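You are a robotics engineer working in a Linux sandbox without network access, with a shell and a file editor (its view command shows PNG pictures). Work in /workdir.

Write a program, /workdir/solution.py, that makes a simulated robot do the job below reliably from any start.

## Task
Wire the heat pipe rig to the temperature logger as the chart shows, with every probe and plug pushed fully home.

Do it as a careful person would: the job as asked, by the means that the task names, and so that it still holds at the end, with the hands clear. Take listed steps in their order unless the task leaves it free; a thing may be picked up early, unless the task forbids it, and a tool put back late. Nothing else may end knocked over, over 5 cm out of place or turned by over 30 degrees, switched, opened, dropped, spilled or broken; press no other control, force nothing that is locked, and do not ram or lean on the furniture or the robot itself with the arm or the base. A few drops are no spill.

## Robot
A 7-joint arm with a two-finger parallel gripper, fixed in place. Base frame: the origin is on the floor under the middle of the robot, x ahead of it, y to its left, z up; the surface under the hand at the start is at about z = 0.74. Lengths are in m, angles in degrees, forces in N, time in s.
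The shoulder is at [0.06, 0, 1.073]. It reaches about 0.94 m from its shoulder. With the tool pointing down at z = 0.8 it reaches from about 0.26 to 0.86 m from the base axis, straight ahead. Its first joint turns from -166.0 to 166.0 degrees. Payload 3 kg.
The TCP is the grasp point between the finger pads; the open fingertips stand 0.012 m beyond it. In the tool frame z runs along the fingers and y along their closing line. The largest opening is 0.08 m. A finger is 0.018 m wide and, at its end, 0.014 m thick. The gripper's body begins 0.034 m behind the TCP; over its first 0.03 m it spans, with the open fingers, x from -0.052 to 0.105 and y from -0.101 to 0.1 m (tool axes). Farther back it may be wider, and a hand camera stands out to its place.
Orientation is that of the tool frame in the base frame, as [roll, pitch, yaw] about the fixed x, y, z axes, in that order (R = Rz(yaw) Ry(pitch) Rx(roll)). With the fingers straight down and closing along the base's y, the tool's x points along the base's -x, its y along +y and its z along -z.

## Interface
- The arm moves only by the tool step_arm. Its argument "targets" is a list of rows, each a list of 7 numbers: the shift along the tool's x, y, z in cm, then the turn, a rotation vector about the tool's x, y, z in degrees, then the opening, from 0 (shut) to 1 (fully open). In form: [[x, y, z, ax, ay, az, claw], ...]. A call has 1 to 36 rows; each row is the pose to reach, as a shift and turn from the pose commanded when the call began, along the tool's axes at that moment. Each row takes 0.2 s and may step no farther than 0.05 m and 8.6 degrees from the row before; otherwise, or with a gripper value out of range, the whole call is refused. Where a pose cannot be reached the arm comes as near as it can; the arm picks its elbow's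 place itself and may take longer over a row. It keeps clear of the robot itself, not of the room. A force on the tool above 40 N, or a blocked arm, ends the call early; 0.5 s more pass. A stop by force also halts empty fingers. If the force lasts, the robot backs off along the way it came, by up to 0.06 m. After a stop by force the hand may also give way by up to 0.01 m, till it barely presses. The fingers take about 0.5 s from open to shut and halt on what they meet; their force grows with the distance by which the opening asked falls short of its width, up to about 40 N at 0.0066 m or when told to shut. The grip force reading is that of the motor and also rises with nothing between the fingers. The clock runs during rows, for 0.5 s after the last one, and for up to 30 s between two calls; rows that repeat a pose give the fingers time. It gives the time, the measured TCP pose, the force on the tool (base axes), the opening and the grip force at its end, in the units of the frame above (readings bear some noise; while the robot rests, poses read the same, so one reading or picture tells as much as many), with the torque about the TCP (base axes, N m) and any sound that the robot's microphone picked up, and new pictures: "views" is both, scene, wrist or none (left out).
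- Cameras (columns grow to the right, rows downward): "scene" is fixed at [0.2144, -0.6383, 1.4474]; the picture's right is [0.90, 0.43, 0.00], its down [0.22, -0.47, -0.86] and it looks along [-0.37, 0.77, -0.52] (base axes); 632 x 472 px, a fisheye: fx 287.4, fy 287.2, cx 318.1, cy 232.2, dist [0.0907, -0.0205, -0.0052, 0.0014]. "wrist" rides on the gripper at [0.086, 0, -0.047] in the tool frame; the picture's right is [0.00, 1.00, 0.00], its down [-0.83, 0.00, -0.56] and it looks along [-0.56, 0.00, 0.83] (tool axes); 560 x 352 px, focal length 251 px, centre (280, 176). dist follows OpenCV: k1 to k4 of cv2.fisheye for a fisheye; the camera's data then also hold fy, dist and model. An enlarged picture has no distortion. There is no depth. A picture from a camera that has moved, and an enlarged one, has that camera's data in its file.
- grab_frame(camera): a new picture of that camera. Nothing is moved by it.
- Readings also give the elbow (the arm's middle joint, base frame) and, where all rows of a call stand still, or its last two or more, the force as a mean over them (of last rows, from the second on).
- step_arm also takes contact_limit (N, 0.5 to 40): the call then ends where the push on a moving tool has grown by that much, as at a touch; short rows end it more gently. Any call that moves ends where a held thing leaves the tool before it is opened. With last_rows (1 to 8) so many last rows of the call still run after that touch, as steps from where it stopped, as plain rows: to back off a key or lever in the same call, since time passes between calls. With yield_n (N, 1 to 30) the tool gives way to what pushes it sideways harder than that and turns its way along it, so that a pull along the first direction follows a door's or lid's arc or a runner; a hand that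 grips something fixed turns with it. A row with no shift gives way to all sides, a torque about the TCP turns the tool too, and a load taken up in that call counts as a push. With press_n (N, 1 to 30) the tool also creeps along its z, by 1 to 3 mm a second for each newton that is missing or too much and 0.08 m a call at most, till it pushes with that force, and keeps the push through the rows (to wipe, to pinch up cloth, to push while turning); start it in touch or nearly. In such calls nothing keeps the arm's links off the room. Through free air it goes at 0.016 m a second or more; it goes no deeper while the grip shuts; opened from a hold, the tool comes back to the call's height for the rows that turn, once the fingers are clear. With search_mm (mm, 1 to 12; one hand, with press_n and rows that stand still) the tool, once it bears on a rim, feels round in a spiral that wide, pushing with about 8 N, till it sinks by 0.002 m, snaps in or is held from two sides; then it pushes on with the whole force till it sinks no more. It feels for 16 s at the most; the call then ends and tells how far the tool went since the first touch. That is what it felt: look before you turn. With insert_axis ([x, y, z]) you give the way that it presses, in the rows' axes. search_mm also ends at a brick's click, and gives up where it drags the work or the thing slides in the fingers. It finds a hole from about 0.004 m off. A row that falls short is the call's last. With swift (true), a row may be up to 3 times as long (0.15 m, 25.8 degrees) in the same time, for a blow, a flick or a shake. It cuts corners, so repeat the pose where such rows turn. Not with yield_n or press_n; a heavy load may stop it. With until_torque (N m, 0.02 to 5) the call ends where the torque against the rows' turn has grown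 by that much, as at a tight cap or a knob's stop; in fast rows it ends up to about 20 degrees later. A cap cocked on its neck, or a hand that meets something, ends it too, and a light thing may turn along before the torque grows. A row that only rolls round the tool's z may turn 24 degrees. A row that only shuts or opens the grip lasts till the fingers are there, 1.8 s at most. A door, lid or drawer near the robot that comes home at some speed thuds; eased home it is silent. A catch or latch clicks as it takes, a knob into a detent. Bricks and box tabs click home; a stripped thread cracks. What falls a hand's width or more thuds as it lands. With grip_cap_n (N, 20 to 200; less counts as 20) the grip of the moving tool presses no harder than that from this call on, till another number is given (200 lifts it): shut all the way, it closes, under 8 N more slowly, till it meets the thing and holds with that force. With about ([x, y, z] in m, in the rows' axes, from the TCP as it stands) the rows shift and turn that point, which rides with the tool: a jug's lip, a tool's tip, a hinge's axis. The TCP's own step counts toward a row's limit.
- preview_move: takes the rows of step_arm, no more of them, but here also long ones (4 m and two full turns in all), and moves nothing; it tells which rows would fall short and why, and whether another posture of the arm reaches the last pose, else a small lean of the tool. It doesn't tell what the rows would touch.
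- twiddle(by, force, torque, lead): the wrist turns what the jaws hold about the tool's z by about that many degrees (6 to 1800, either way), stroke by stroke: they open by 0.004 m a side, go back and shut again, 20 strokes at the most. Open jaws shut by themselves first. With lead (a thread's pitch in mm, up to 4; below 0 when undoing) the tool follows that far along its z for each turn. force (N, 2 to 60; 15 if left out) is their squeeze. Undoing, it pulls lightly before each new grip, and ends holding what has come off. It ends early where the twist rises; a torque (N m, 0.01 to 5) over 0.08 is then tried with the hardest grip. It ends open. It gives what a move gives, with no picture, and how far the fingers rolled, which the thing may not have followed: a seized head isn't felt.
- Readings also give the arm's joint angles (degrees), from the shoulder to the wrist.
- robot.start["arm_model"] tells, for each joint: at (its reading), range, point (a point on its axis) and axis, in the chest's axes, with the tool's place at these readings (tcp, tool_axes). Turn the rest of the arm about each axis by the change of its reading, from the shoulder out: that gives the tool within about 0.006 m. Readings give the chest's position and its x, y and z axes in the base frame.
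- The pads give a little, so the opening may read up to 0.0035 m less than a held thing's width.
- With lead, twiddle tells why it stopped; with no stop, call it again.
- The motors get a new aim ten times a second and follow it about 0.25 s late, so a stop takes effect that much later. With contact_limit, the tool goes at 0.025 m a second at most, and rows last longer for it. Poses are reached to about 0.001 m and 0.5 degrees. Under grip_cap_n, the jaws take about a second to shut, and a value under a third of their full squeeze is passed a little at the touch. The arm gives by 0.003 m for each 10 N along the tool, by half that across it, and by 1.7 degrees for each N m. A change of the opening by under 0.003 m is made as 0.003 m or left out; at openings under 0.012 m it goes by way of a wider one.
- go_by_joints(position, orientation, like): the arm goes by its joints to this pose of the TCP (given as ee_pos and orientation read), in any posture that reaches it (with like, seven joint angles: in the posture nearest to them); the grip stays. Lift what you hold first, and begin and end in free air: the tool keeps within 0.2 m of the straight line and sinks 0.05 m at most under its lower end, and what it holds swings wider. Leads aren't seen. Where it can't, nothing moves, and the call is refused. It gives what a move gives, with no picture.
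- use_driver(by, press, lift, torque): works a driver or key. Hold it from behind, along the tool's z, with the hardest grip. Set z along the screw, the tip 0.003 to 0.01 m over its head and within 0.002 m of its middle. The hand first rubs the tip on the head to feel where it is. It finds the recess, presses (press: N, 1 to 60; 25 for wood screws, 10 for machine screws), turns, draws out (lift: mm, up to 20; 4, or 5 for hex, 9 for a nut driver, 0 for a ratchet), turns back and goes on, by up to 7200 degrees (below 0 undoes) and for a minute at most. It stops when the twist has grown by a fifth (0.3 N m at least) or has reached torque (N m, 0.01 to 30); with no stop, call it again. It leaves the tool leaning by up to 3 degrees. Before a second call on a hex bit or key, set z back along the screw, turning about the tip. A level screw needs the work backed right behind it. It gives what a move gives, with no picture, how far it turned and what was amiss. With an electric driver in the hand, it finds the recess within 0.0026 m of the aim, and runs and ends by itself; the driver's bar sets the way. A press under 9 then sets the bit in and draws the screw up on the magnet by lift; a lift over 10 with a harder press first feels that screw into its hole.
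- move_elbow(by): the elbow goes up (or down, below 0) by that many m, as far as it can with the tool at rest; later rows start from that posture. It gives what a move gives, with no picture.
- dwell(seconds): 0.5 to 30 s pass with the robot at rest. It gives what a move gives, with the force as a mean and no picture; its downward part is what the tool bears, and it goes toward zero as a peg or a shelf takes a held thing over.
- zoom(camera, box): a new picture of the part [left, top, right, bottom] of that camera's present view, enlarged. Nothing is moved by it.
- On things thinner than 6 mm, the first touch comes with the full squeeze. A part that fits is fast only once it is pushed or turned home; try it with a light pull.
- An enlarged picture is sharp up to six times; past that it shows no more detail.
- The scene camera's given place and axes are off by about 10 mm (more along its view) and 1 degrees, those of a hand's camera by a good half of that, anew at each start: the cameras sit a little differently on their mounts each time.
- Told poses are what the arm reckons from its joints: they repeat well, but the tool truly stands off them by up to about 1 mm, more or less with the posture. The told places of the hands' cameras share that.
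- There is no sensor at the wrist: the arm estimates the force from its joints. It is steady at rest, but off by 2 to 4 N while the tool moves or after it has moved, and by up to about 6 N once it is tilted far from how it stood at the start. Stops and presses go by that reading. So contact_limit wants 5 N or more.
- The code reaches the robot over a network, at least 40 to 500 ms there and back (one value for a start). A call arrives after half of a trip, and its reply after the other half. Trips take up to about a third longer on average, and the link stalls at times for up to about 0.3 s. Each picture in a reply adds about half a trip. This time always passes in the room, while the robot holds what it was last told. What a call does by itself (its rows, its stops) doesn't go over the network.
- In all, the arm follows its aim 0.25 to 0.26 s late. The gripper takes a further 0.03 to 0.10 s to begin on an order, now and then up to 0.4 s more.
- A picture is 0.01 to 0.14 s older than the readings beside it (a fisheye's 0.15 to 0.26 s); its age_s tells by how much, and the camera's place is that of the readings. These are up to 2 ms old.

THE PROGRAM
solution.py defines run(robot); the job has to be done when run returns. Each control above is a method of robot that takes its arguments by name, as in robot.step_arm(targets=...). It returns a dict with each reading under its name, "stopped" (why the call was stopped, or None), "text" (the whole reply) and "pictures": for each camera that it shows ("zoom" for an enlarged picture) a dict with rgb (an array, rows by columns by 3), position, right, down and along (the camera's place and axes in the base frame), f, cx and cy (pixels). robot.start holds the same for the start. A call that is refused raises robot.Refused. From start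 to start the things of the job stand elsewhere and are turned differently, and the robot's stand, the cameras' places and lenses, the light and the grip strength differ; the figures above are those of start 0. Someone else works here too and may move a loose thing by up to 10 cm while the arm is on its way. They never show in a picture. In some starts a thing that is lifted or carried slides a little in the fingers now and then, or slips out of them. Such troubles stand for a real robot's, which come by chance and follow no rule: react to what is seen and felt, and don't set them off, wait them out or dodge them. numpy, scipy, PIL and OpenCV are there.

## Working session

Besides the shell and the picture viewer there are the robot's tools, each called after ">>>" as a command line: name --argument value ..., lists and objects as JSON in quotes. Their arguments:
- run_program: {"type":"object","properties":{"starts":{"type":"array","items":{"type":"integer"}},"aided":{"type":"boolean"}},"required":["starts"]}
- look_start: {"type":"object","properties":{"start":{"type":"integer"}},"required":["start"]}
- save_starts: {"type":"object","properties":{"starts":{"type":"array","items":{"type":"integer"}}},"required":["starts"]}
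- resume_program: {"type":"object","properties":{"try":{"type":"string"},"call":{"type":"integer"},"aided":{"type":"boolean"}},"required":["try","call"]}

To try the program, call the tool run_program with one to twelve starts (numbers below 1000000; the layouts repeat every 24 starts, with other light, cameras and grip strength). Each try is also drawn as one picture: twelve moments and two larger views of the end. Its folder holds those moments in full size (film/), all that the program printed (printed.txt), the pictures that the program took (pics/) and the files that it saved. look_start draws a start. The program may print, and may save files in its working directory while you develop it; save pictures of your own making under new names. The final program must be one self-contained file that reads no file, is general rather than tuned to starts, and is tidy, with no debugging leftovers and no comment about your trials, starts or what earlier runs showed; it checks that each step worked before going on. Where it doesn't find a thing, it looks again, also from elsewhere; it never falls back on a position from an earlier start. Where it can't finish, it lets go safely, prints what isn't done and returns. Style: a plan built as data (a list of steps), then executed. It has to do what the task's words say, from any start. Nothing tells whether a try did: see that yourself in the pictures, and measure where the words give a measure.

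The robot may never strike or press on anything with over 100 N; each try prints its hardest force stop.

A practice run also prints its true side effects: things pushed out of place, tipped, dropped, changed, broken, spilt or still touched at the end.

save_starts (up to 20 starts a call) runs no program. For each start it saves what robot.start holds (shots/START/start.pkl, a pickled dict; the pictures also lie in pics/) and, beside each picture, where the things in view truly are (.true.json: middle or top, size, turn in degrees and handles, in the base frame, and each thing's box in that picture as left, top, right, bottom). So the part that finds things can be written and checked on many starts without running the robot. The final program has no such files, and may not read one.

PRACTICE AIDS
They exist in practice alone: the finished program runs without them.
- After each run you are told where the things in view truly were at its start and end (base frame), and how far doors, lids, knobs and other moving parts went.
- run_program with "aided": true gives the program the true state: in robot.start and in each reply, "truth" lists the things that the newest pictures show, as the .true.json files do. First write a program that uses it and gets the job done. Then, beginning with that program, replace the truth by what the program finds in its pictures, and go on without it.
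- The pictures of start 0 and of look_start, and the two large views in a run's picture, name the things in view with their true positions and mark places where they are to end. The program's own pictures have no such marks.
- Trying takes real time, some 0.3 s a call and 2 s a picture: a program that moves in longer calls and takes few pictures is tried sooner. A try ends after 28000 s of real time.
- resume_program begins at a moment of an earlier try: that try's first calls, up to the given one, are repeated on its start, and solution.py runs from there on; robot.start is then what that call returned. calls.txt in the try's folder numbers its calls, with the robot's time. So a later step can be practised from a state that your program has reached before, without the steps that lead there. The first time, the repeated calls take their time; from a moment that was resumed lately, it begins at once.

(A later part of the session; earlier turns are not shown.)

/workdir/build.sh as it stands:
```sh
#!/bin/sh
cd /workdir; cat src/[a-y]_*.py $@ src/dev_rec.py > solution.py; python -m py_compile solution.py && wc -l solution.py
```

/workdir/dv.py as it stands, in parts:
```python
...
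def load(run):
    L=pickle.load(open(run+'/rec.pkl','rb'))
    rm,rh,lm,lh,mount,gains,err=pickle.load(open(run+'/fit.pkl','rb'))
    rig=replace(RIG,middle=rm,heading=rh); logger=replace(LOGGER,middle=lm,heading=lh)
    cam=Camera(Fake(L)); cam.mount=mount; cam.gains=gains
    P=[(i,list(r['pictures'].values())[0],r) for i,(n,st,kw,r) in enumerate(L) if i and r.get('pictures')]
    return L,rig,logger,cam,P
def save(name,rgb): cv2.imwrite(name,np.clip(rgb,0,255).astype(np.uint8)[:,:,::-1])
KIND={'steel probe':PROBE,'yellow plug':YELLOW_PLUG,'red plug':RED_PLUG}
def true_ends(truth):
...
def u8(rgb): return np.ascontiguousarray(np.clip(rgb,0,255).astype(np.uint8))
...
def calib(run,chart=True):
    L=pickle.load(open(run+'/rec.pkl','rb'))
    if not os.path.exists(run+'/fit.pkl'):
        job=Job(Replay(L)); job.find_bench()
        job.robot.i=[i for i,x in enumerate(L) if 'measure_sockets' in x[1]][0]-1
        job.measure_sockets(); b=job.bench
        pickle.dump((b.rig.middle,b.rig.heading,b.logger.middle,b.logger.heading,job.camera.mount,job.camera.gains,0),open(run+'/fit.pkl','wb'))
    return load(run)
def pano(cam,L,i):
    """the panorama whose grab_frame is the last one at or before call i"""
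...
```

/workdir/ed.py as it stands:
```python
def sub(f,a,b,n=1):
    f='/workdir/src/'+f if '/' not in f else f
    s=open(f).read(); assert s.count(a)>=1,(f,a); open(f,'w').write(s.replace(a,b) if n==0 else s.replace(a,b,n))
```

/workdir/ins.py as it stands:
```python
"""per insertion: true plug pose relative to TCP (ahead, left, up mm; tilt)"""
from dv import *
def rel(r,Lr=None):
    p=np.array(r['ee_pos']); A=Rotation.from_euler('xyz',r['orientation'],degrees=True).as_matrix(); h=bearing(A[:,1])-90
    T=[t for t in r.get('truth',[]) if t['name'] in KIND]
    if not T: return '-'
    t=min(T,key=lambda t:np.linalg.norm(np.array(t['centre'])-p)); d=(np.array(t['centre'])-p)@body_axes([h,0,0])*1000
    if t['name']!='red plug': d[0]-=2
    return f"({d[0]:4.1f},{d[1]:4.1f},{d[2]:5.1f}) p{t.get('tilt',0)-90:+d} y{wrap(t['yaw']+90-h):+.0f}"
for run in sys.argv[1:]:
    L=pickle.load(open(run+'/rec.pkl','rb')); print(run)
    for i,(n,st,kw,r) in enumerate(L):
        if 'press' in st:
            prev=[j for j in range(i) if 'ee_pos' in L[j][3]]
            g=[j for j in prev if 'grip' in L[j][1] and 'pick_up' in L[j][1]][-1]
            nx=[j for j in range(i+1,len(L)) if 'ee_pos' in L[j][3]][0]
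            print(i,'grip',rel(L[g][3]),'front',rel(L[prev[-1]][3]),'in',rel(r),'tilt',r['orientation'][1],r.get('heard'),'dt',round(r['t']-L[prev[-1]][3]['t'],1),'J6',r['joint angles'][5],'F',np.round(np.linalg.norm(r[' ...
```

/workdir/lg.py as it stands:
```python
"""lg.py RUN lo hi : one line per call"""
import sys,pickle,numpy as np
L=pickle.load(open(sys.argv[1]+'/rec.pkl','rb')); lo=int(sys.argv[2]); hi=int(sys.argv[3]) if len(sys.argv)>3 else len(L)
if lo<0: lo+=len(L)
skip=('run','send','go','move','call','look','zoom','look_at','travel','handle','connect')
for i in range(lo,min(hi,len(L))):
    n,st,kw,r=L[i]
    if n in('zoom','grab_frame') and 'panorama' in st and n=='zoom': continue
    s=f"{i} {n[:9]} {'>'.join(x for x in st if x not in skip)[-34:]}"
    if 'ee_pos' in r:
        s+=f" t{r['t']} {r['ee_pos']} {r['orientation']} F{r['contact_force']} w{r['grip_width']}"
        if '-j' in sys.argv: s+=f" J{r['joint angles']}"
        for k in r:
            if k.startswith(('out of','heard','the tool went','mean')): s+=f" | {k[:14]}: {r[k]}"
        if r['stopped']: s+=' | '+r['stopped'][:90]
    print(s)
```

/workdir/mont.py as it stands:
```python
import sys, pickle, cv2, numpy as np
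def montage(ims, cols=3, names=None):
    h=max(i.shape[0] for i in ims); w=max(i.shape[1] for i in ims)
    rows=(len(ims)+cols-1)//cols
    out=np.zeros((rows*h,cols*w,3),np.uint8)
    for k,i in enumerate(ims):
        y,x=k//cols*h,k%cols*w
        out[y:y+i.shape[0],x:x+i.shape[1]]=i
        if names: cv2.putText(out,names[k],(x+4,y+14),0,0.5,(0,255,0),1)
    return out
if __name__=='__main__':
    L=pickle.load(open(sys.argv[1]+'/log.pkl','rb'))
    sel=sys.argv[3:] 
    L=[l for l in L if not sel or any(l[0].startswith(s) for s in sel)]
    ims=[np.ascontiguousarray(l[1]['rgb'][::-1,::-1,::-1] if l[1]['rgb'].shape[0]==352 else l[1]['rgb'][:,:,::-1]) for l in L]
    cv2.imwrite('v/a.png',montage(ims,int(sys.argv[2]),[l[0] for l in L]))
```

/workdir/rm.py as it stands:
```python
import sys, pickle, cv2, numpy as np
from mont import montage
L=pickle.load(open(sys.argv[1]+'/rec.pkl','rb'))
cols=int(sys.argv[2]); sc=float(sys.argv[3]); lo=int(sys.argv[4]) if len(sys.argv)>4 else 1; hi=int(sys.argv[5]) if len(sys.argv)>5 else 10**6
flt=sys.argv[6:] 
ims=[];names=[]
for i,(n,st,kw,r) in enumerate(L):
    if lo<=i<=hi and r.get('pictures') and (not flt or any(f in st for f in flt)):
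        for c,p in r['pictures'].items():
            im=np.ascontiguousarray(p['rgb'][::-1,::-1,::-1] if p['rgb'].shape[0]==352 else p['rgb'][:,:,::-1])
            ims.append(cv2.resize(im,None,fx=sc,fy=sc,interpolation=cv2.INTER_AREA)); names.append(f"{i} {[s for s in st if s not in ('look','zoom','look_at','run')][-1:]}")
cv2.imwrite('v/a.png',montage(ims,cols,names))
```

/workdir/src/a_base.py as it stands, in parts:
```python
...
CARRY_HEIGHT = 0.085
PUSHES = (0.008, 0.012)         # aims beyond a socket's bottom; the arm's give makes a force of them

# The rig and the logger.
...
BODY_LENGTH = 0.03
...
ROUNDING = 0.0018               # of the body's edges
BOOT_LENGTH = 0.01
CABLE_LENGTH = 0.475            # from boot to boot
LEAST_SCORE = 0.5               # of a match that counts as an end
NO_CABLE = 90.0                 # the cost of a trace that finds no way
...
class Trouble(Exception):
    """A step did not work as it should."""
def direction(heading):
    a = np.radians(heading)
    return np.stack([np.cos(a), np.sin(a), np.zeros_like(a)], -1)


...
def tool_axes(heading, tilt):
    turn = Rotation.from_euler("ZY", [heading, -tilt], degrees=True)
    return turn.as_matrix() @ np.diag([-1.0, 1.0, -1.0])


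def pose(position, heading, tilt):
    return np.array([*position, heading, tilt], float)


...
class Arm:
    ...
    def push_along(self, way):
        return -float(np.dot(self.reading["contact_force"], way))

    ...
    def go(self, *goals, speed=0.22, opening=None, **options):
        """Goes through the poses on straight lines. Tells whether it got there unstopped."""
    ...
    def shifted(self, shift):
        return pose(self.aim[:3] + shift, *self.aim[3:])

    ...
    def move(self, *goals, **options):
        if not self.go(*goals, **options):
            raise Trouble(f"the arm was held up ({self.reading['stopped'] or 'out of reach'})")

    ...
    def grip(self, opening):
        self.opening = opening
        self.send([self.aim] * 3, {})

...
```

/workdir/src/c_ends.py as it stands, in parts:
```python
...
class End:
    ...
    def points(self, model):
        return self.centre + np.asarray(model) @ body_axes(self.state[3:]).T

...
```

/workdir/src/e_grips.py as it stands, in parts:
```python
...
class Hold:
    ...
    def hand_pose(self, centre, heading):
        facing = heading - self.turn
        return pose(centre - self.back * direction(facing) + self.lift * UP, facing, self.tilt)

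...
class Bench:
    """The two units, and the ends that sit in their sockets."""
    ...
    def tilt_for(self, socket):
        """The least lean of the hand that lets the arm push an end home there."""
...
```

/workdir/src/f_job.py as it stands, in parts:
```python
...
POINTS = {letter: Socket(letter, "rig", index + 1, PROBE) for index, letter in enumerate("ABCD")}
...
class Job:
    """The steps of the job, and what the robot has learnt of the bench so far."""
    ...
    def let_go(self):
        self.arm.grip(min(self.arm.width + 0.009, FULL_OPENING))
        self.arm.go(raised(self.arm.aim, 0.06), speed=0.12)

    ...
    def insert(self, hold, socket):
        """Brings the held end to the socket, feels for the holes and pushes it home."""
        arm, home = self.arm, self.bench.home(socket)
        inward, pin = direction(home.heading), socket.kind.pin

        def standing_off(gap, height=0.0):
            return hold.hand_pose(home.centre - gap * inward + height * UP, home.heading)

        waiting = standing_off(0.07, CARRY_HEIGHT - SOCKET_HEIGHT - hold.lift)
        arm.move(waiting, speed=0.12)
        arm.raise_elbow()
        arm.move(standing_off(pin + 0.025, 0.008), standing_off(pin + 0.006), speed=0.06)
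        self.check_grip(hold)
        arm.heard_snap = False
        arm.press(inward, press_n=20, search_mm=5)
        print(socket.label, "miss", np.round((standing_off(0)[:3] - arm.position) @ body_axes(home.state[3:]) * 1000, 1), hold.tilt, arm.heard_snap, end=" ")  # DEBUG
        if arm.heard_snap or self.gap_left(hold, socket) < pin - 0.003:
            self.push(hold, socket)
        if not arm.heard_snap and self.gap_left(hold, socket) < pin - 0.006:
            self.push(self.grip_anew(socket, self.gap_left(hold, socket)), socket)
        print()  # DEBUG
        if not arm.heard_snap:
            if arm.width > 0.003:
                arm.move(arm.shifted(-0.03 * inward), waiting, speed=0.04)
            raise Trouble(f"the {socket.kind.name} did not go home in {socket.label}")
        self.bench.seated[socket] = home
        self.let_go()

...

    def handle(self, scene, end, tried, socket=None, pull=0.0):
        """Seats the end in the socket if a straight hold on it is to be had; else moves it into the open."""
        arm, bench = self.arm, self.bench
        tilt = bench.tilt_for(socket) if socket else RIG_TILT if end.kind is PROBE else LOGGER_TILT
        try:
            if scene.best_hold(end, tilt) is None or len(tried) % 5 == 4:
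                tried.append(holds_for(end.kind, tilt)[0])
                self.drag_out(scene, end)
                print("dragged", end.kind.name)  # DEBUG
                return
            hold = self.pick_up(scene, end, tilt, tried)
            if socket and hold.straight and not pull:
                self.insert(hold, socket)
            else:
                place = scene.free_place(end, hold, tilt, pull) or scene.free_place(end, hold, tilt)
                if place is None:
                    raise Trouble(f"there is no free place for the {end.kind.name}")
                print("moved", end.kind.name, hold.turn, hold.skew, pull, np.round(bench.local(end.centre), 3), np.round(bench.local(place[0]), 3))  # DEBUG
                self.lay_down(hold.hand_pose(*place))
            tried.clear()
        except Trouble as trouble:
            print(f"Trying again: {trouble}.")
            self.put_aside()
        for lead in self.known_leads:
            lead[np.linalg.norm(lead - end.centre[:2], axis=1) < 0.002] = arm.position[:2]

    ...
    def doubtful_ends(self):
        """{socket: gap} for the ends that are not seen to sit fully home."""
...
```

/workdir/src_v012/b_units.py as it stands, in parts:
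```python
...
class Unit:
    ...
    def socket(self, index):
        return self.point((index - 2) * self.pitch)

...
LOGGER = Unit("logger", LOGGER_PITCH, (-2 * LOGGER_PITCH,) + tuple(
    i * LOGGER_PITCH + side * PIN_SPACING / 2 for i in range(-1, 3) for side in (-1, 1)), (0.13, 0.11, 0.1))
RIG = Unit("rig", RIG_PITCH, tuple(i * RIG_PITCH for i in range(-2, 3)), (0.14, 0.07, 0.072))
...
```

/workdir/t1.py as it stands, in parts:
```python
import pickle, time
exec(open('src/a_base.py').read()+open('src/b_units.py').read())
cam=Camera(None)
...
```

```bash
cd /workdir && python lg.py runs/015_start21 160 215 | cut -c1-260; python - <<'E'
from dv import *
import ins
L=pickle.load(open('runs/015_start21/rec.pkl','rb'))
for i in list(range(165,178))+list(range(197,203))+list(range(241,254)):
    r=L[i][3]
    if 'ee_pos' in r:
        p=np.array(r['ee_pos']); T=[t for t in r.get('truth',[]) if t['name'] in KIND]
        t=min(T,key=lambda t:np.linalg.norm(np.array(t['centre'])-p)) if T else None
        print(i,L[i][1][-3:],ins.rel(r),t and t['centre'],r['grasp_force'],r['grip_width'])
E
```

```text
160 step_arm pick_up>close_on>step t279.5 [0.3518, 0.4353, 0.7754] [-179.9, 5.0, -42.2] F[0.9, 1.3, 1.8] w0.0284
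161 step_arm pick_up>close_on>step t282.5 [0.3526, 0.4356, 0.7535] [-179.9, 5.0, -42.2] F[2.3, 2.6, 2.9] w0.0284
162 step_arm pick_up>close_on>grip>step t284.2 [0.3526, 0.4356, 0.7535] [-179.9, 5.0, -42.2] F[2.3, 2.6, 2.8] w0.0155 | mean force: [2.29, 2.55, 2.89]
163 step_arm pick_up>step t286.2 [0.3516, 0.4356, 0.8246] [-180.0, 5.0, -42.2] F[2.5, 1.4, 0.2] w0.0155
164 step_arm insert>step t289.9 [0.4792, 0.4093, 0.8249] [-179.9, 5.1, -134.8] F[1.8, 2.3, 0.8] w0.0155
165 step_arm insert>step t292.2 [0.5147, 0.4446, 0.7875] [-180.0, 5.1, -135.3] F[3.0, 1.3, -0.4] w0.0155
166 step_arm insert>press>step t296.8 [0.5273, 0.4563, 0.7879] [180.0, 4.5, -135.3] F[2.8, 0.9, -1.2] w0.0155 | mean force: [-2.83, -3.7, 0.66] | the tool went : [0.0046, 0.0045, 0.0003] | stopped in row 10: it sank and bears again, or is held from two sides; 
167 step_arm insert>push>step t299.4 [0.5296, 0.4584, 0.7864] [179.9, 4.3, -134.9] F[-17.7, -15.7, 6.8] w0.0155
168 step_arm insert>push>step t301.2 [0.5318, 0.4606, 0.7858] [179.9, 4.2, -134.9] F[-17.6, -16.4, 6.7] w0.0155
169 step_arm insert>push>step t302.5 [0.5317, 0.4606, 0.7856] [180.0, 4.9, -134.9] F[0.9, 2.9, 0.6] w0.0155
170 step_arm insert>grip_anew>grip>step t304.3 [0.5317, 0.4605, 0.7856] [180.0, 4.9, -134.9] F[1.1, 1.3, 0.6] w0.0245 | mean force: [1.1, 1.6, 0.58]
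171 step_arm insert>grip_anew>step t305.7 [0.5285, 0.4591, 0.788] [180.0, 4.9, -134.9] F[2.0, 1.1, 1.0] w0.0245
172 step_arm insert>grip_anew>grip>step t307.4 [0.5289, 0.4582, 0.7876] [-180.0, 4.8, -135.0] F[2.5, -1.0, -0.4] w0.0155 | mean force: [2.39, -0.43, -0.16]
173 step_arm insert>push>step t309.7 [0.5299, 0.459, 0.7869] [180.0, 4.4, -135.0] F[-13.8, -15.7, 6.0] w0.0155
174 step_arm insert>push>step t312.1 [0.5319, 0.4608, 0.786] [-180.0, 4.2, -135.1] F[-17.2, -18.9, 6.7] w0.0155
175 step_arm insert>push>step t313.6 [0.5318, 0.4608, 0.7859] [-180.0, 4.8, -135.0] F[1.3, 1.0, 0.1] w0.0155
176 step_arm insert>step t317.0 [0.4792, 0.4096, 0.8247] [180.0, 5.1, -135.0] F[2.6, 3.0, -1.3] w0.0155
177 step_arm put_aside>step t319.6 [0.4267, 0.3568, 0.7692] [180.0, 5.1, -135.0] F[-1.2, 2.4, 0.1] w0.0155
178 step_arm put_aside>step t321.9 [0.4264, 0.3576, 0.7566] [180.0, 5.1, -135.0] F[0.9, 2.8, -0.1] w0.0155
179 step_arm put_aside>let_go>grip>step t323.6 [0.4264, 0.3576, 0.7567] [180.0, 5.1, -135.0] F[1.1, 2.8, -0.1] w0.0245 | mean force: [0.99, 2.77, -0.01]
180 step_arm put_aside>let_go>step t325.3 [0.4263, 0.3569, 0.8165] [180.0, 5.1, -135.0] F[2.0, 1.5, 0.1] w0.0245
181 step_arm survey>step t328.8 [0.5564, 0.194, 1.2033] [-179.9, -16.0, -135.1] F[0.3, 2.1, 0.9] w0.0797 | mean force: [0.76, 1.66, 2.18]
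182 go_by_joi survey>straighten>unwind t331.1 [0.5571, 0.1942, 1.2033] [-179.9, -16.0, -135.1] F[0.7, 2.9, -0.8] w0.0797
183 grab_fram survey>panorama
190 step_arm pick_up>look_closely>step t346.0 [0.3894, 0.3886, 0.8432] [179.8, 5.0, -100.9] F[1.1, 0.4, 1.0] w0.0797
191 zoom pick_up>look_closely
192 step_arm pick_up>close_on>step t349.5 [0.3885, 0.3893, 0.7802] [179.8, 4.9, -100.1] F[0.6, 2.8, 1.2] w0.0293
193 step_arm pick_up>close_on>step t352.4 [0.3884, 0.389, 0.7584] [179.8, 4.9, -100.1] F[1.4, 2.2, 3.0] w0.0293
194 step_arm pick_up>close_on>grip>step t354.2 [0.3884, 0.3889, 0.7585] [179.8, 4.9, -100.1] F[1.2, 2.3, 3.1] w0.0153 | mean force: [1.3, 2.29, 3.09]
195 step_arm pick_up>step t356.1 [0.3881, 0.389, 0.8255] [179.8, 4.9, -100.1] F[-0.3, 0.6, -0.5] w0.0153
196 step_arm insert>step t358.2 [0.4776, 0.4095, 0.8247] [179.8, 5.2, -135.0] F[1.0, 0.7, 0.4] w0.0153
197 step_arm insert>step t360.7 [0.5132, 0.4449, 0.7918] [179.9, 5.2, -134.9] F[1.0, 0.7, 1.2] w0.0153
198 step_arm insert>press>step t367.4 [0.5257, 0.4548, 0.7935] [179.8, 4.0, -134.9] F[0.0, 0.3, -1.9] w0.0153 | mean force: [-4.58, -3.89, 0.38] | the tool went : [0.0066, 0.0035, 0.0018] | stopped in row 10: it sank and bears again, or is held from two sides;
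199 step_arm insert>push>step t370.6 [0.5308, 0.4599, 0.7917] [180.0, 4.3, -134.9] F[-15.3, -13.8, 4.3] w0.0151 | heard: snap
200 step_arm insert>push>step t372.1 [0.5308, 0.4598, 0.7915] [180.0, 4.8, -134.9] F[-0.6, 0.3, 0.2] w0.0151
201 step_arm insert>let_go>grip>step t373.8 [0.5307, 0.4598, 0.7915] [180.0, 4.9, -134.9] F[0.0, 0.7, 0.9] w0.0241 | mean force: [-0.07, 0.6, 0.88]
202 step_arm insert>let_go>step t375.6 [0.531, 0.4598, 0.8516] [180.0, 5.0, -134.9] F[1.9, 2.6, -0.3] w0.0241
203 step_arm survey>step t379.1 [0.5574, 0.1947, 1.2036] [-180.0, -16.2, -135.1] F[1.7, 1.9, 1.3] w0.0799 | mean force: [0.53, 1.83, 1.31]
204 grab_fram survey>panorama
211 step_arm pick_up>look_closely>step t393.3 [0.7435, 0.1156, 0.8402] [-179.8, 23.0, 136.9] F[0.2, 3.2, 0.4] w0.0799
212 move_elbo pick_up>look_closely>raise_elbow t395.6 [0.7437, 0.1153, 0.8404] [-179.8, 23.1, 137.0] F[1.2, 2.5, -0.1] w0.0799 | out of reach, : row 1
213 zoom pick_up>look_closely
214 step_arm pick_up>close_on>step t399.1 [0.7437, 0.1152, 0.7769] [-179.9, 23.0, 137.8] F[1.3, 2.1, -1.0] w0.04
165 ['go', 'send', 'step'] ( 1.3, 0.1, -5.5) p+0 y+0 [0.517, 0.447, 0.782] 27.9 0.0155
166 ['insert', 'press', 'step'] ( 1.1, 0.7, -5.9) p+0 y+0 [0.529, 0.459, 0.782] 28.1 0.0155
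167 ['go', 'send', 'step'] (-1.3, 0.1, -5.4) p+1 y-0 [0.53, 0.459, 0.781] 28.2 0.0155
168 ['go', 'send', 'step'] (-4.4, 0.1, -3.8) p+1 y-0 [0.53, 0.459, 0.782] 28.3 0.0155
169 ['go', 'send', 'step'] (-4.3, 0.1, -4.6) p+2 y-0 [0.53, 0.459, 0.781] 27.9 0.0155
170 ['grip', 'send', 'step'] (-4.3, 0.1, -3.6) p+0 y-0 [0.53, 0.459, 0.782] 0.1 0.0245
171 ['go', 'send', 'step'] (-1.0,-1.1, -6.0) p+0 y-0 [0.53, 0.459, 0.782] 0.1 0.0245
172 ['grip', 'send', 'step'] (-1.4, 0.5, -5.6) p+0 y+0 [0.529, 0.459, 0.782] 28.0 0.0155
173 ['go', 'send', 'step'] (-1.9,-0.1, -4.9) p+1 y+0 [0.53, 0.459, 0.782] 28.2 0.0155
174 ['go', 'send', 'step'] (-4.6, 0.1, -5.0) p+1 y+0 [0.53, 0.459, 0.781] 28.1 0.0155
175 ['go', 'send', 'step'] (-4.5, 0.0, -4.9) p+2 y+0 [0.53, 0.459, 0.781] 27.9 0.0155
176 ['go', 'send', 'step'] (-4.7, 0.4, -4.7) p+2 y+0 [0.477, 0.408, 0.82] 28.4 0.0155
177 ['go', 'send', 'step'] (-5.2, 0.6, -5.2) p+2 y+0 [0.424, 0.355, 0.764] 28.0 0.0155
197 ['go', 'send', 'step'] ( 0.1, 0.9, -9.8) p-4 y-0 [0.514, 0.447, 0.782] 27.8 0.0153
198 ['insert', 'press', 'step'] (-0.2,-0.1, -9.5) p-5 y-0 [0.527, 0.456, 0.784] 28.2 0.0153
199 ['go', 'send', 'step'] (-0.4,-0.1, -9.7) p-1 y-0 [0.532, 0.461, 0.782] 28.4 0.0151
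200 ['go', 'send', 'step'] (-0.3,-0.0, -9.5) p-1 y-0 [0.532, 0.461, 0.782] 27.8 0.0151
201 ['grip', 'send', 'step'] (-0.2,-0.1, -9.5) p-1 y-0 [0.532, 0.461, 0.782] 0.0 0.0241
202 ['go', 'send', 'step'] (-0.4, 0.1,-69.6) p+0 y-0 [0.532, 0.461, 0.782] 0.0 0.0241
241 ['go', 'send', 'step'] ( 0.5, 0.1, -5.3) p+2 y+0 [0.555, 0.408, 0.782] 28.3 0.0155
242 ['insert', 'press', 'step'] ( 0.3, 0.5, -5.6) p+0 y+0 [0.567, 0.42, 0.782] 28.3 0.0155
243 ['go', 'send', 'step'] (-1.9,-0.2, -5.0) p+2 y-0 [0.569, 0.42, 0.781] 27.5 0.0155
244 ['go', 'send', 'step'] (-4.7,-0.3, -4.5) p+1 y-0 [0.569, 0.42, 0.781] 27.4 0.0155
245 ['go', 'send', 'step'] (-4.5,-0.3, -4.4) p+2 y-0 [0.569, 0.42, 0.781] 28.0 0.0155
246 ['grip', 'send', 'step'] (-4.4,-0.3, -3.3) p+0 y+1 [0.569, 0.42, 0.782] 0.1 0.0245
247 ['go', 'send', 'step'] (-1.5,-1.2, -5.8) p+0 y+1 [0.569, 0.42, 0.782] 0.1 0.0245
248 ['grip', 'send', 'step'] (-1.3,-0.0, -5.8) p-1 y-0 [0.569, 0.42, 0.782] 28.8 0.0155
249 ['go', 'send', 'step'] (-1.8, 0.1, -5.5) p+0 y-0 [0.569, 0.42, 0.782] 28.1 0.0155
250 ['go', 'send', 'step'] (-4.8,-0.1, -4.7) p+0 y+0 [0.569, 0.42, 0.782] 28.1 0.0155
251 ['go', 'send', 'step'] (-4.7,-0.1, -4.5) p+1 y+0 [0.569, 0.42, 0.782] 28.4 0.0155
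252 ['go', 'send', 'step'] (-4.4, 0.3, -4.6) p+1 y+0 [0.516, 0.369, 0.82] 27.9 0.0155
253 ['go', 'send', 'step'] (-4.6, 1.1, -4.8) p+1 y+0 [0.463, 0.317, 0.765] 28.0 0.0155
```

```bash
cd /workdir && cat exp8.py; cat ed.py; python - <<'E'
from dv import *
L,rig,logger,cam,P=calib('runs/015_start21')
print(repr(rig.middle),rig.heading,repr(logger.middle),logger.heading,repr(cam.mount),repr(cam.gains))
for i in (166,198,242,273,326,358):
    r=L[i][3]; p=np.array(r['ee_pos']); T=[t for t in r['truth']]
    k=min(range(len(T)),key=lambda k:np.linalg.norm(np.array(T[k].get('centre',[0,0,0]))-p)+(T[k]['name']!='steel probe'))
    print(i,k,len(T),T[k])
E
sed -n 160,170p runs/015_start21/calls.txt | cut -c1-200
```

```text
def run(robot):
    arm = Arm(robot)
    h = 45
    spot = np.array([0.35, 0.42, 0.81])
    arm.travel(pose(spot + 0.05 * UP, h, 26), 0.95, opening=0.03)
    for tilt in (27, 30, 34, 38, 44):
        arm.move(pose(spot, h, tilt), speed=0.08)
        arm.go(pose([*spot[:2], 0.745], h, tilt), contact_limit=10, speed=0.012)
        r = arm.reading
        print(tilt, r["ee_pos"], r["orientation"], r["stopped"][:70], r["ft_torque"], "tip", round(0.012 * np.cos(np.radians(tilt)) + 0.009 * np.sin(np.radians(tilt)), 4))
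        arm.move(pose(spot, h, tilt), speed=0.08)
def sub(f,a,b,n=1):
    f='/workdir/src/'+f if '/' not in f else f
    s=open(f).read(); assert s.count(a)>=1,(f,a); open(f,'w').write(s.replace(a,b) if n==0 else s.replace(a,b,n))
array([0.57888509, 0.43175801, 0.7817349 ]) 44.98819175408829 array([0.82249349, 0.18770916, 0.7817349 ]) 45.0006795896426 array([-0.00637109, -0.00347652,  0.00770039,  0.00919425,  0.00501077,
       -0.00501869]) array([1.0351788 , 0.9919791 , 0.97485185], dtype=float32)
166 4 16 {'name': 'steel probe', 'centre': [0.529, 0.459, 0.782], 'size': [0.016, 0.016, 0.054], 'yaw': -45.0, 'tilt': 90, 'foot_top_z': [0.774, 0.79]}
198 4 16 {'name': 'steel probe', 'centre': [0.527, 0.456, 0.784], 'size': [0.016, 0.016, 0.054], 'yaw': -45.0, 'tilt': 85, 'foot_top_z': [0.774, 0.795]}
242 10 16 {'name': 'steel probe', 'centre': [0.567, 0.42, 0.782], 'size': [0.016, 0.016, 0.054], 'yaw': -46.0, 'tilt': 90, 'foot_top_z': [0.774, 0.79]}
273 10 16 {'name': 'steel probe', 'centre': [0.568, 0.419, 0.783], 'size': [0.016, 0.016, 0.054], 'yaw': -45.0, 'tilt': 89, 'foot_top_z': [0.774, 0.791]}
326 10 16 {'name': 'steel probe', 'centre': [0.564, 0.416, 0.788], 'size': [0.016, 0.016, 0.054], 'yaw': -46.0, 'tilt': 76, 'foot_top_z': [0.773, 0.802]}
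358 10 16 {'name': 'steel probe', 'centre': [0.568, 0.419, 0.783], 'size': [0.016, 0.016, 0.054], 'yaw': 56.0, 'tilt': 88, 'foot_top_z': [0.774, 0.792]}
160 279.5 s step_arm
161 282.5 s step_arm
162 284.2 s step_arm
163 286.2 s step_arm
164 289.9 s step_arm
165 292.2 s step_arm
166 296.8 s step_arm
167 299.4 s step_arm
168 301.2 s step_arm
169 302.5 s step_arm
170 304.3 s step_arm
```

```bash
cd /workdir && python rm.py runs/015_start21 2 1.0 150 195 look_closely && ls runs/015_start21 runs/015_start21/film | head -40
```

```text
runs/015_start21:
calls.txt
film
film.png
fit.pkl
pics
printed.txt
rec.pkl
solution.py

runs/015_start21/film:
00_0s.png
01_52s.png
02_108s.png
03_154s.png
04_252s.png
05_417s.png
06_641s.png
07_838s.png
08_1034s.png
09_1211s.png
10_1493s.png
11_1789s.png
```

View /workdir/v/a.png

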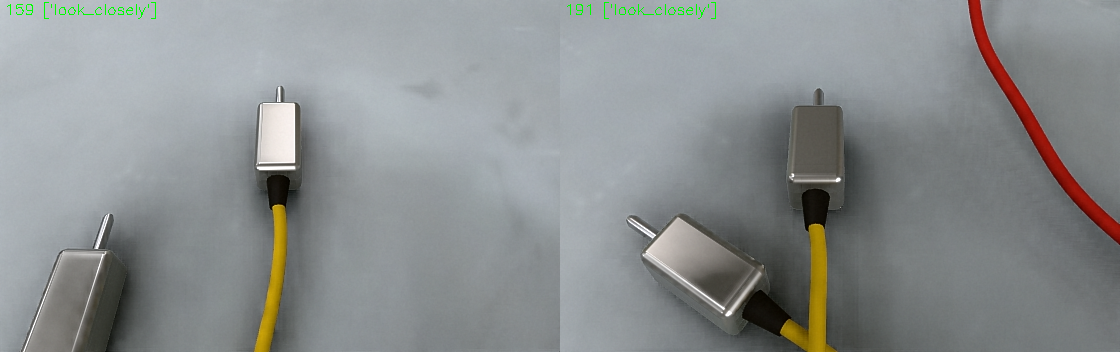

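```bash
cd /workdir && python - <<'E'
from ed import sub
sub('a_base.py','BOOT_LENGTH = 0.01\n','BOOT_LENGTH = 0.01\nBOOT_WIDTH = 0.008\n')
sub('a_base.py','PUSHES = (0.008, 0.012)         # aims beyond a socket\'s bottom; the arm\'s give makes a force of them\n',
 'PUSHES = (0.008, 0.012, 0.017)  # aims beyond a socket\'s bottom; the arm\'s give makes a force of them\nFINGER_CORNER = np.array([-0.009, 0.0, 0.012])      # the tip\'s foremost edge, in the tool\'s axes\n')
s=open('src/f_job.py').read()
a=s.index('        if arm.heard_snap or self.gap_left(hold, socket) < pin - 0.003:')
b=s.index('    def handle(self')
s=s[:a]+'''        gap = self.gap_left(hold, socket)
        if arm.heard_snap or gap < pin - 0.003:
            self.push(pose(arm.position + max(gap, 0) * inward, home.heading, hold.tilt), PUSHES[:1])
        if not arm.heard_snap and gap < pin - 0.003 and self.gap_left(hold, socket) < pin - 0.006:
            self.push_from_behind(socket, min(gap, pin - 0.006))
        print()  # DEBUG
        if not arm.heard_snap:
            if arm.opening == 0 and arm.width > 0.003:
                arm.move(arm.shifted(-0.03 * inward), waiting, speed=0.04)
            raise Trouble(f"the {socket.kind.name} did not go home in {socket.label}")
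        self.bench.seated[socket] = home
        self.let_go()

    def gap_left(self, hold, socket):
        home = self.bench.home(socket)
        return float((hold.hand_pose(home.centre, home.heading)[:3] - self.arm.position) @ direction(home.heading))

    def push(self, bottom, pushes):
        """Pushes on beyond the pose where the end is home, harder and harder till it snaps in."""
        arm, inward = self.arm, direction(bottom[3])
        for beyond in pushes:
            arm.go(pose(bottom[:3] + beyond * inward, *bottom[3:]), speed=0.008)
            print("->", round((bottom[:3] - arm.position) @ inward * 1000, 1), round(arm.push_along(inward)), arm.heard_snap, end=" ")  # DEBUG
            if arm.heard_snap:
                break
        arm.go(pose(arm.position, *bottom[3:]))

    def push_from_behind(self, socket, gap):
        """For an end that slides in the grip: the fingers straddle its boot and bear on its back."""
        arm, home, tilt = self.arm, self.bench.home(socket), self.bench.tilt_for(socket)
        back = home.points([-BODY_LENGTH / 2, 0, -0.003])
        bottom = pose(back - tool_axes(home.heading, tilt) @ FINGER_CORNER, home.heading, tilt)
        behind = pose(bottom[:3] - (max(gap, 0) + 0.004) * direction(home.heading), home.heading, tilt)
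        arm.grip(socket.kind.width + 0.008)
        arm.move(behind, speed=0.03)
        arm.grip(BOOT_WIDTH + 0.001)
        self.push(bottom, PUSHES)
        arm.go(behind, speed=0.03)

'''+s[b:]
open('src/f_job.py','w').write(s)
E
cat > exp9.py <<'E'


def run(robot):
    job = Job(robot)
    job.bench = Bench(replace(RIG, middle=np.array([0.57888509, 0.43175801, 0.7817349]), heading=44.988), replace(LOGGER, middle=np.array([0.82249349, 0.18770916, 0.7817349]), heading=45.0))
    job.camera.mount = np.array([-0.00637109, -0.00347652, 0.00770039, 0.00919425, 0.00501077, -0.00501869])
    job.arm.opening = 0
    job.push_from_behind(POINTS["A"], 0.003)
    print()
    job.let_go()
    job.bench.seated[POINTS["A"]] = job.bench.home(POINTS["A"])
    job.doubtful_ends()
E
./build.sh exp9.py
```

```text
1549 solution.py
```

>>> resume_program --try "015_start21" --call 169 --aided true

```text
start 21: the program crashed; ended at 322 s after 11 calls; force stops 2, the hardest at 46 N; side effects: none; picture: runs/016_start21/film.png
truly, at the start (base frame, m): heater lead middle [0.61, 0.192, 0.744]; red plug middle [0.494, 0.408, 0.748], turned 17.0 degrees; red plug middle [0.79, 0.014, 0.748], turned -139.0 degrees; thermocouple lead middle [0.573, 0.276, 0.743]; steel probe middle [0.393, 0.458, 0.748], turned 37.0 degrees; yellow plug middle [0.754, 0.094, 0.748], turned -143.0 degrees; thermocouple lead middle [0.713, 0.232, 0.743]; steel probe middle [0.534, 0.424, 0.748], turned 43.0 degrees; yellow plug middle [0.891, 0.04, 0.748], turned -137.0 degrees; thermocouple lead middle [0.545, 0.18, 0.743]; steel probe middle [0.355, 0.36, 0.748], turned 47.0 degrees; yellow plug middle [0.736, 0.0, 0.748], turned -133.0 degrees; thermocouple lead middle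 [0.526, 0.09, 0.743]; steel probe middle [0.333, 0.267, 0.748], turned 47.0 degrees; yellow plug middle [0.719, -0.088, 0.748], turned -133.0 degrees
truly, at the end (base frame, m): heater lead middle [0.547, 0.301, 0.757]; red plug middle [0.491, 0.497, 0.781], turned -43.0 degrees; red plug middle [0.742, 0.247, 0.782], turned -45.0 degrees; thermocouple lead middle [0.563, 0.285, 0.75]; steel probe middle [0.53, 0.459, 0.782], turned -46.0 degrees; yellow plug middle [0.742, 0.115, 0.748], turned -132.0 degrees; thermocouple lead middle [0.549, 0.326, 0.755]; steel probe middle [0.47, 0.526, 0.762], turned 48.0 degrees; yellow plug middle [0.65, 0.124, 0.748], turned -124.0 degrees; thermocouple lead middle [0.545, 0.18, 0.743]; steel probe middle [0.355, 0.36, 0.748], turned 47.0 degrees; thermocouple lead middle [0.526, 0.09, 0.743]; steel probe middle [0.333, 0.267, 0.748], turned 47.0 degrees; wiring chart middle [0.856, 0.464, 0.918], turned -37.0 degrees
-> 1.9 28 False -> 2.1 2 False -> 1.6 3 False 
Traceback (most recent call last):
  File "solution.py", line 1547, in run
    _run(_REC)
    ~~~~^^^^^^
  File "solution.py", line 1525, in run
    job.doubtful_ends()
    ~~~~~~~~~~~~~~~~~^^
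  File "solution.py", line 1434, in doubtful_ends
    sight = Sight(self.camera.look_at(self.arm, home.surroundings(0.035)), home.centre, 0.3)
                  ~~~~~~~~~~~~~~~~~~~^^^^^^^^^^^^^^^^^^^^^^^^^^^^^^^^^^^^
  File "solution.py", line 246, in look_at
    lens = self.robot.start["pictures"]["wrist"]
           ~~~~~~~~~~~~~~~~~~~~~~~~~~~~^^^^^^^^^
KeyError: 'wrist'
```

```bash
cd /workdir && ls runs/016_start21/film runs/016_start21; python lg.py runs/016_start21 1 20 | cut -c1-250; python rm.py runs/015_start21 2 1.5 142 190 panorama; python - <<'E'
from dv import *
L,rig,logger,cam,P=calib('runs/015_start21')
v,t=pano(cam,L,184)
save('v/b.png',v.rgb[::-1,::-1][300:1056,:1000])
E
```

```text
runs/016_start21:
calls.txt
film
film.png
printed.txt
rec.pkl
solution.py

runs/016_start21/film:
00_0s.png
01_17s.png
02_38s.png
03_58s.png
04_81s.png
05_102s.png
06_130s.png
07_154s.png
08_190s.png
09_225s.png
10_276s.png
11_322s.png
1 step_arm push_from_behind>grip>step t304.1 [0.5318, 0.4608, 0.7856] [180.0, 4.9, -134.9] F[1.0, 1.8, 0.5] w0.0245 | mean force: [1.02, 2.12, 0.54]
2 step_arm push_from_behind>step t306.2 [0.5071, 0.4371, 0.7901] [180.0, 4.9, -134.9] F[1.7, 3.9, 1.2] w0.0245
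3 step_arm push_from_behind>grip>step t307.7 [0.5071, 0.4371, 0.7901] [-180.0, 4.9, -135.4] F[1.9, 3.7, 1.2] w0.0088 | mean force: [1.89, 3.76, 1.18]
4 step_arm push_from_behind>push>step t310.6 [0.5108, 0.4406, 0.7886] [179.9, 3.8, -135.4] F[-20.6, -18.5, 10.9] w0.0088
5 step_arm push_from_behind>push>step t312.1 [0.5105, 0.4406, 0.7869] [179.9, 3.1, -135.4] F[-3.1, 0.0, 1.9] w0.0088 | stopped in row 4: the force on the tool passed its limit at 44 N (the readings are from af
6 step_arm push_from_behind>push>step t314.9 [0.5111, 0.4407, 0.7848] [179.8, 2.6, -135.5] F[-2.2, -2.1, 1.0] w0.0086 | stopped in row 11: the force on the tool passed its limit at 46 N (the readings are from a
7 step_arm push_from_behind>push>step t316.0 [0.5107, 0.4404, 0.7845] [180.0, 5.0, -135.1] F[-0.8, -2.0, 1.5] w0.0086
8 step_arm push_from_behind>step t317.3 [0.5074, 0.4381, 0.7907] [180.0, 5.3, -135.0] F[1.7, 3.3, -1.2] w0.0088
9 step_arm let_go>grip>step t318.6 [0.5074, 0.4381, 0.7907] [180.0, 5.3, -135.0] F[1.7, 3.3, -1.2] w0.0178 | mean force: [1.73, 3.27, -1.16]
10 step_arm let_go>step t320.1 [0.5066, 0.4381, 0.8509] [180.0, 5.3, -135.0] F[3.7, 2.8, 0.3] w0.0178
11 step_arm doubtful_ends>step t322.0 [0.5127, 0.366, 0.9666] [-179.9, 1.2, -134.9] F[1.2, 3.4, -0.7] w0.0799 | mean force: [1.18, 2.54, -0.18]
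```

View /workdir/v/b.png

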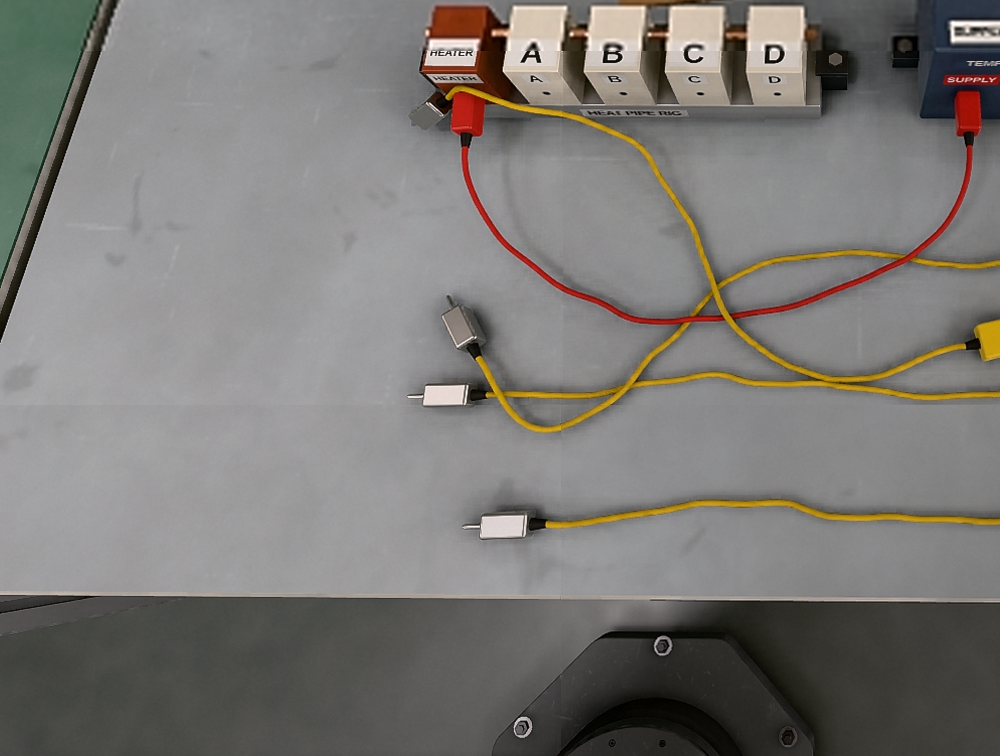

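View /workdir/runs/016_start21/film.png

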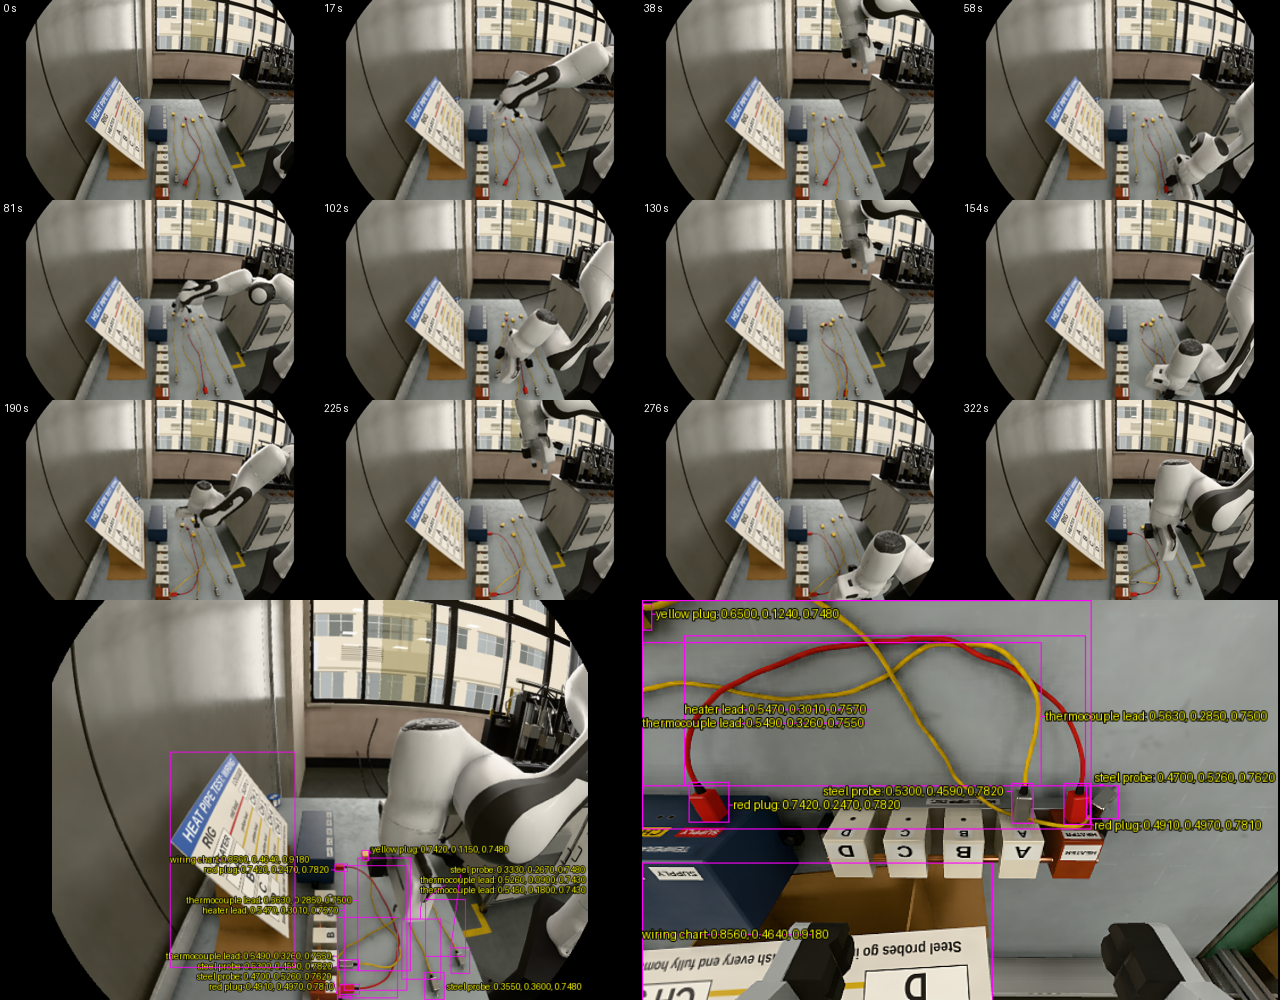

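```bash
cd /workdir && python - <<'E'
from dv import *
from mont import montage
L,rig,logger,cam,P=calib('runs/015_start21')
ks=[i for i,x in enumerate(L) if x[0]=='grab_frame' and 'panorama' in x[1]][:6]
print(ks)
ims=[]
for k in ks:
    v,t=pano(cam,L,k)
    ims.append(cv2.resize(u8(v.rgb[::-1,::-1][280:900,300:1400])[:,:,::-1],None,fx=0.7,fy=0.7,interpolation=cv2.INTER_AREA))
cv2.imwrite('v/a.png',montage(ims,2,[str(k) for k in ks]))
E
```

```text
[24, 43, 61, 80, 88, 109]
```

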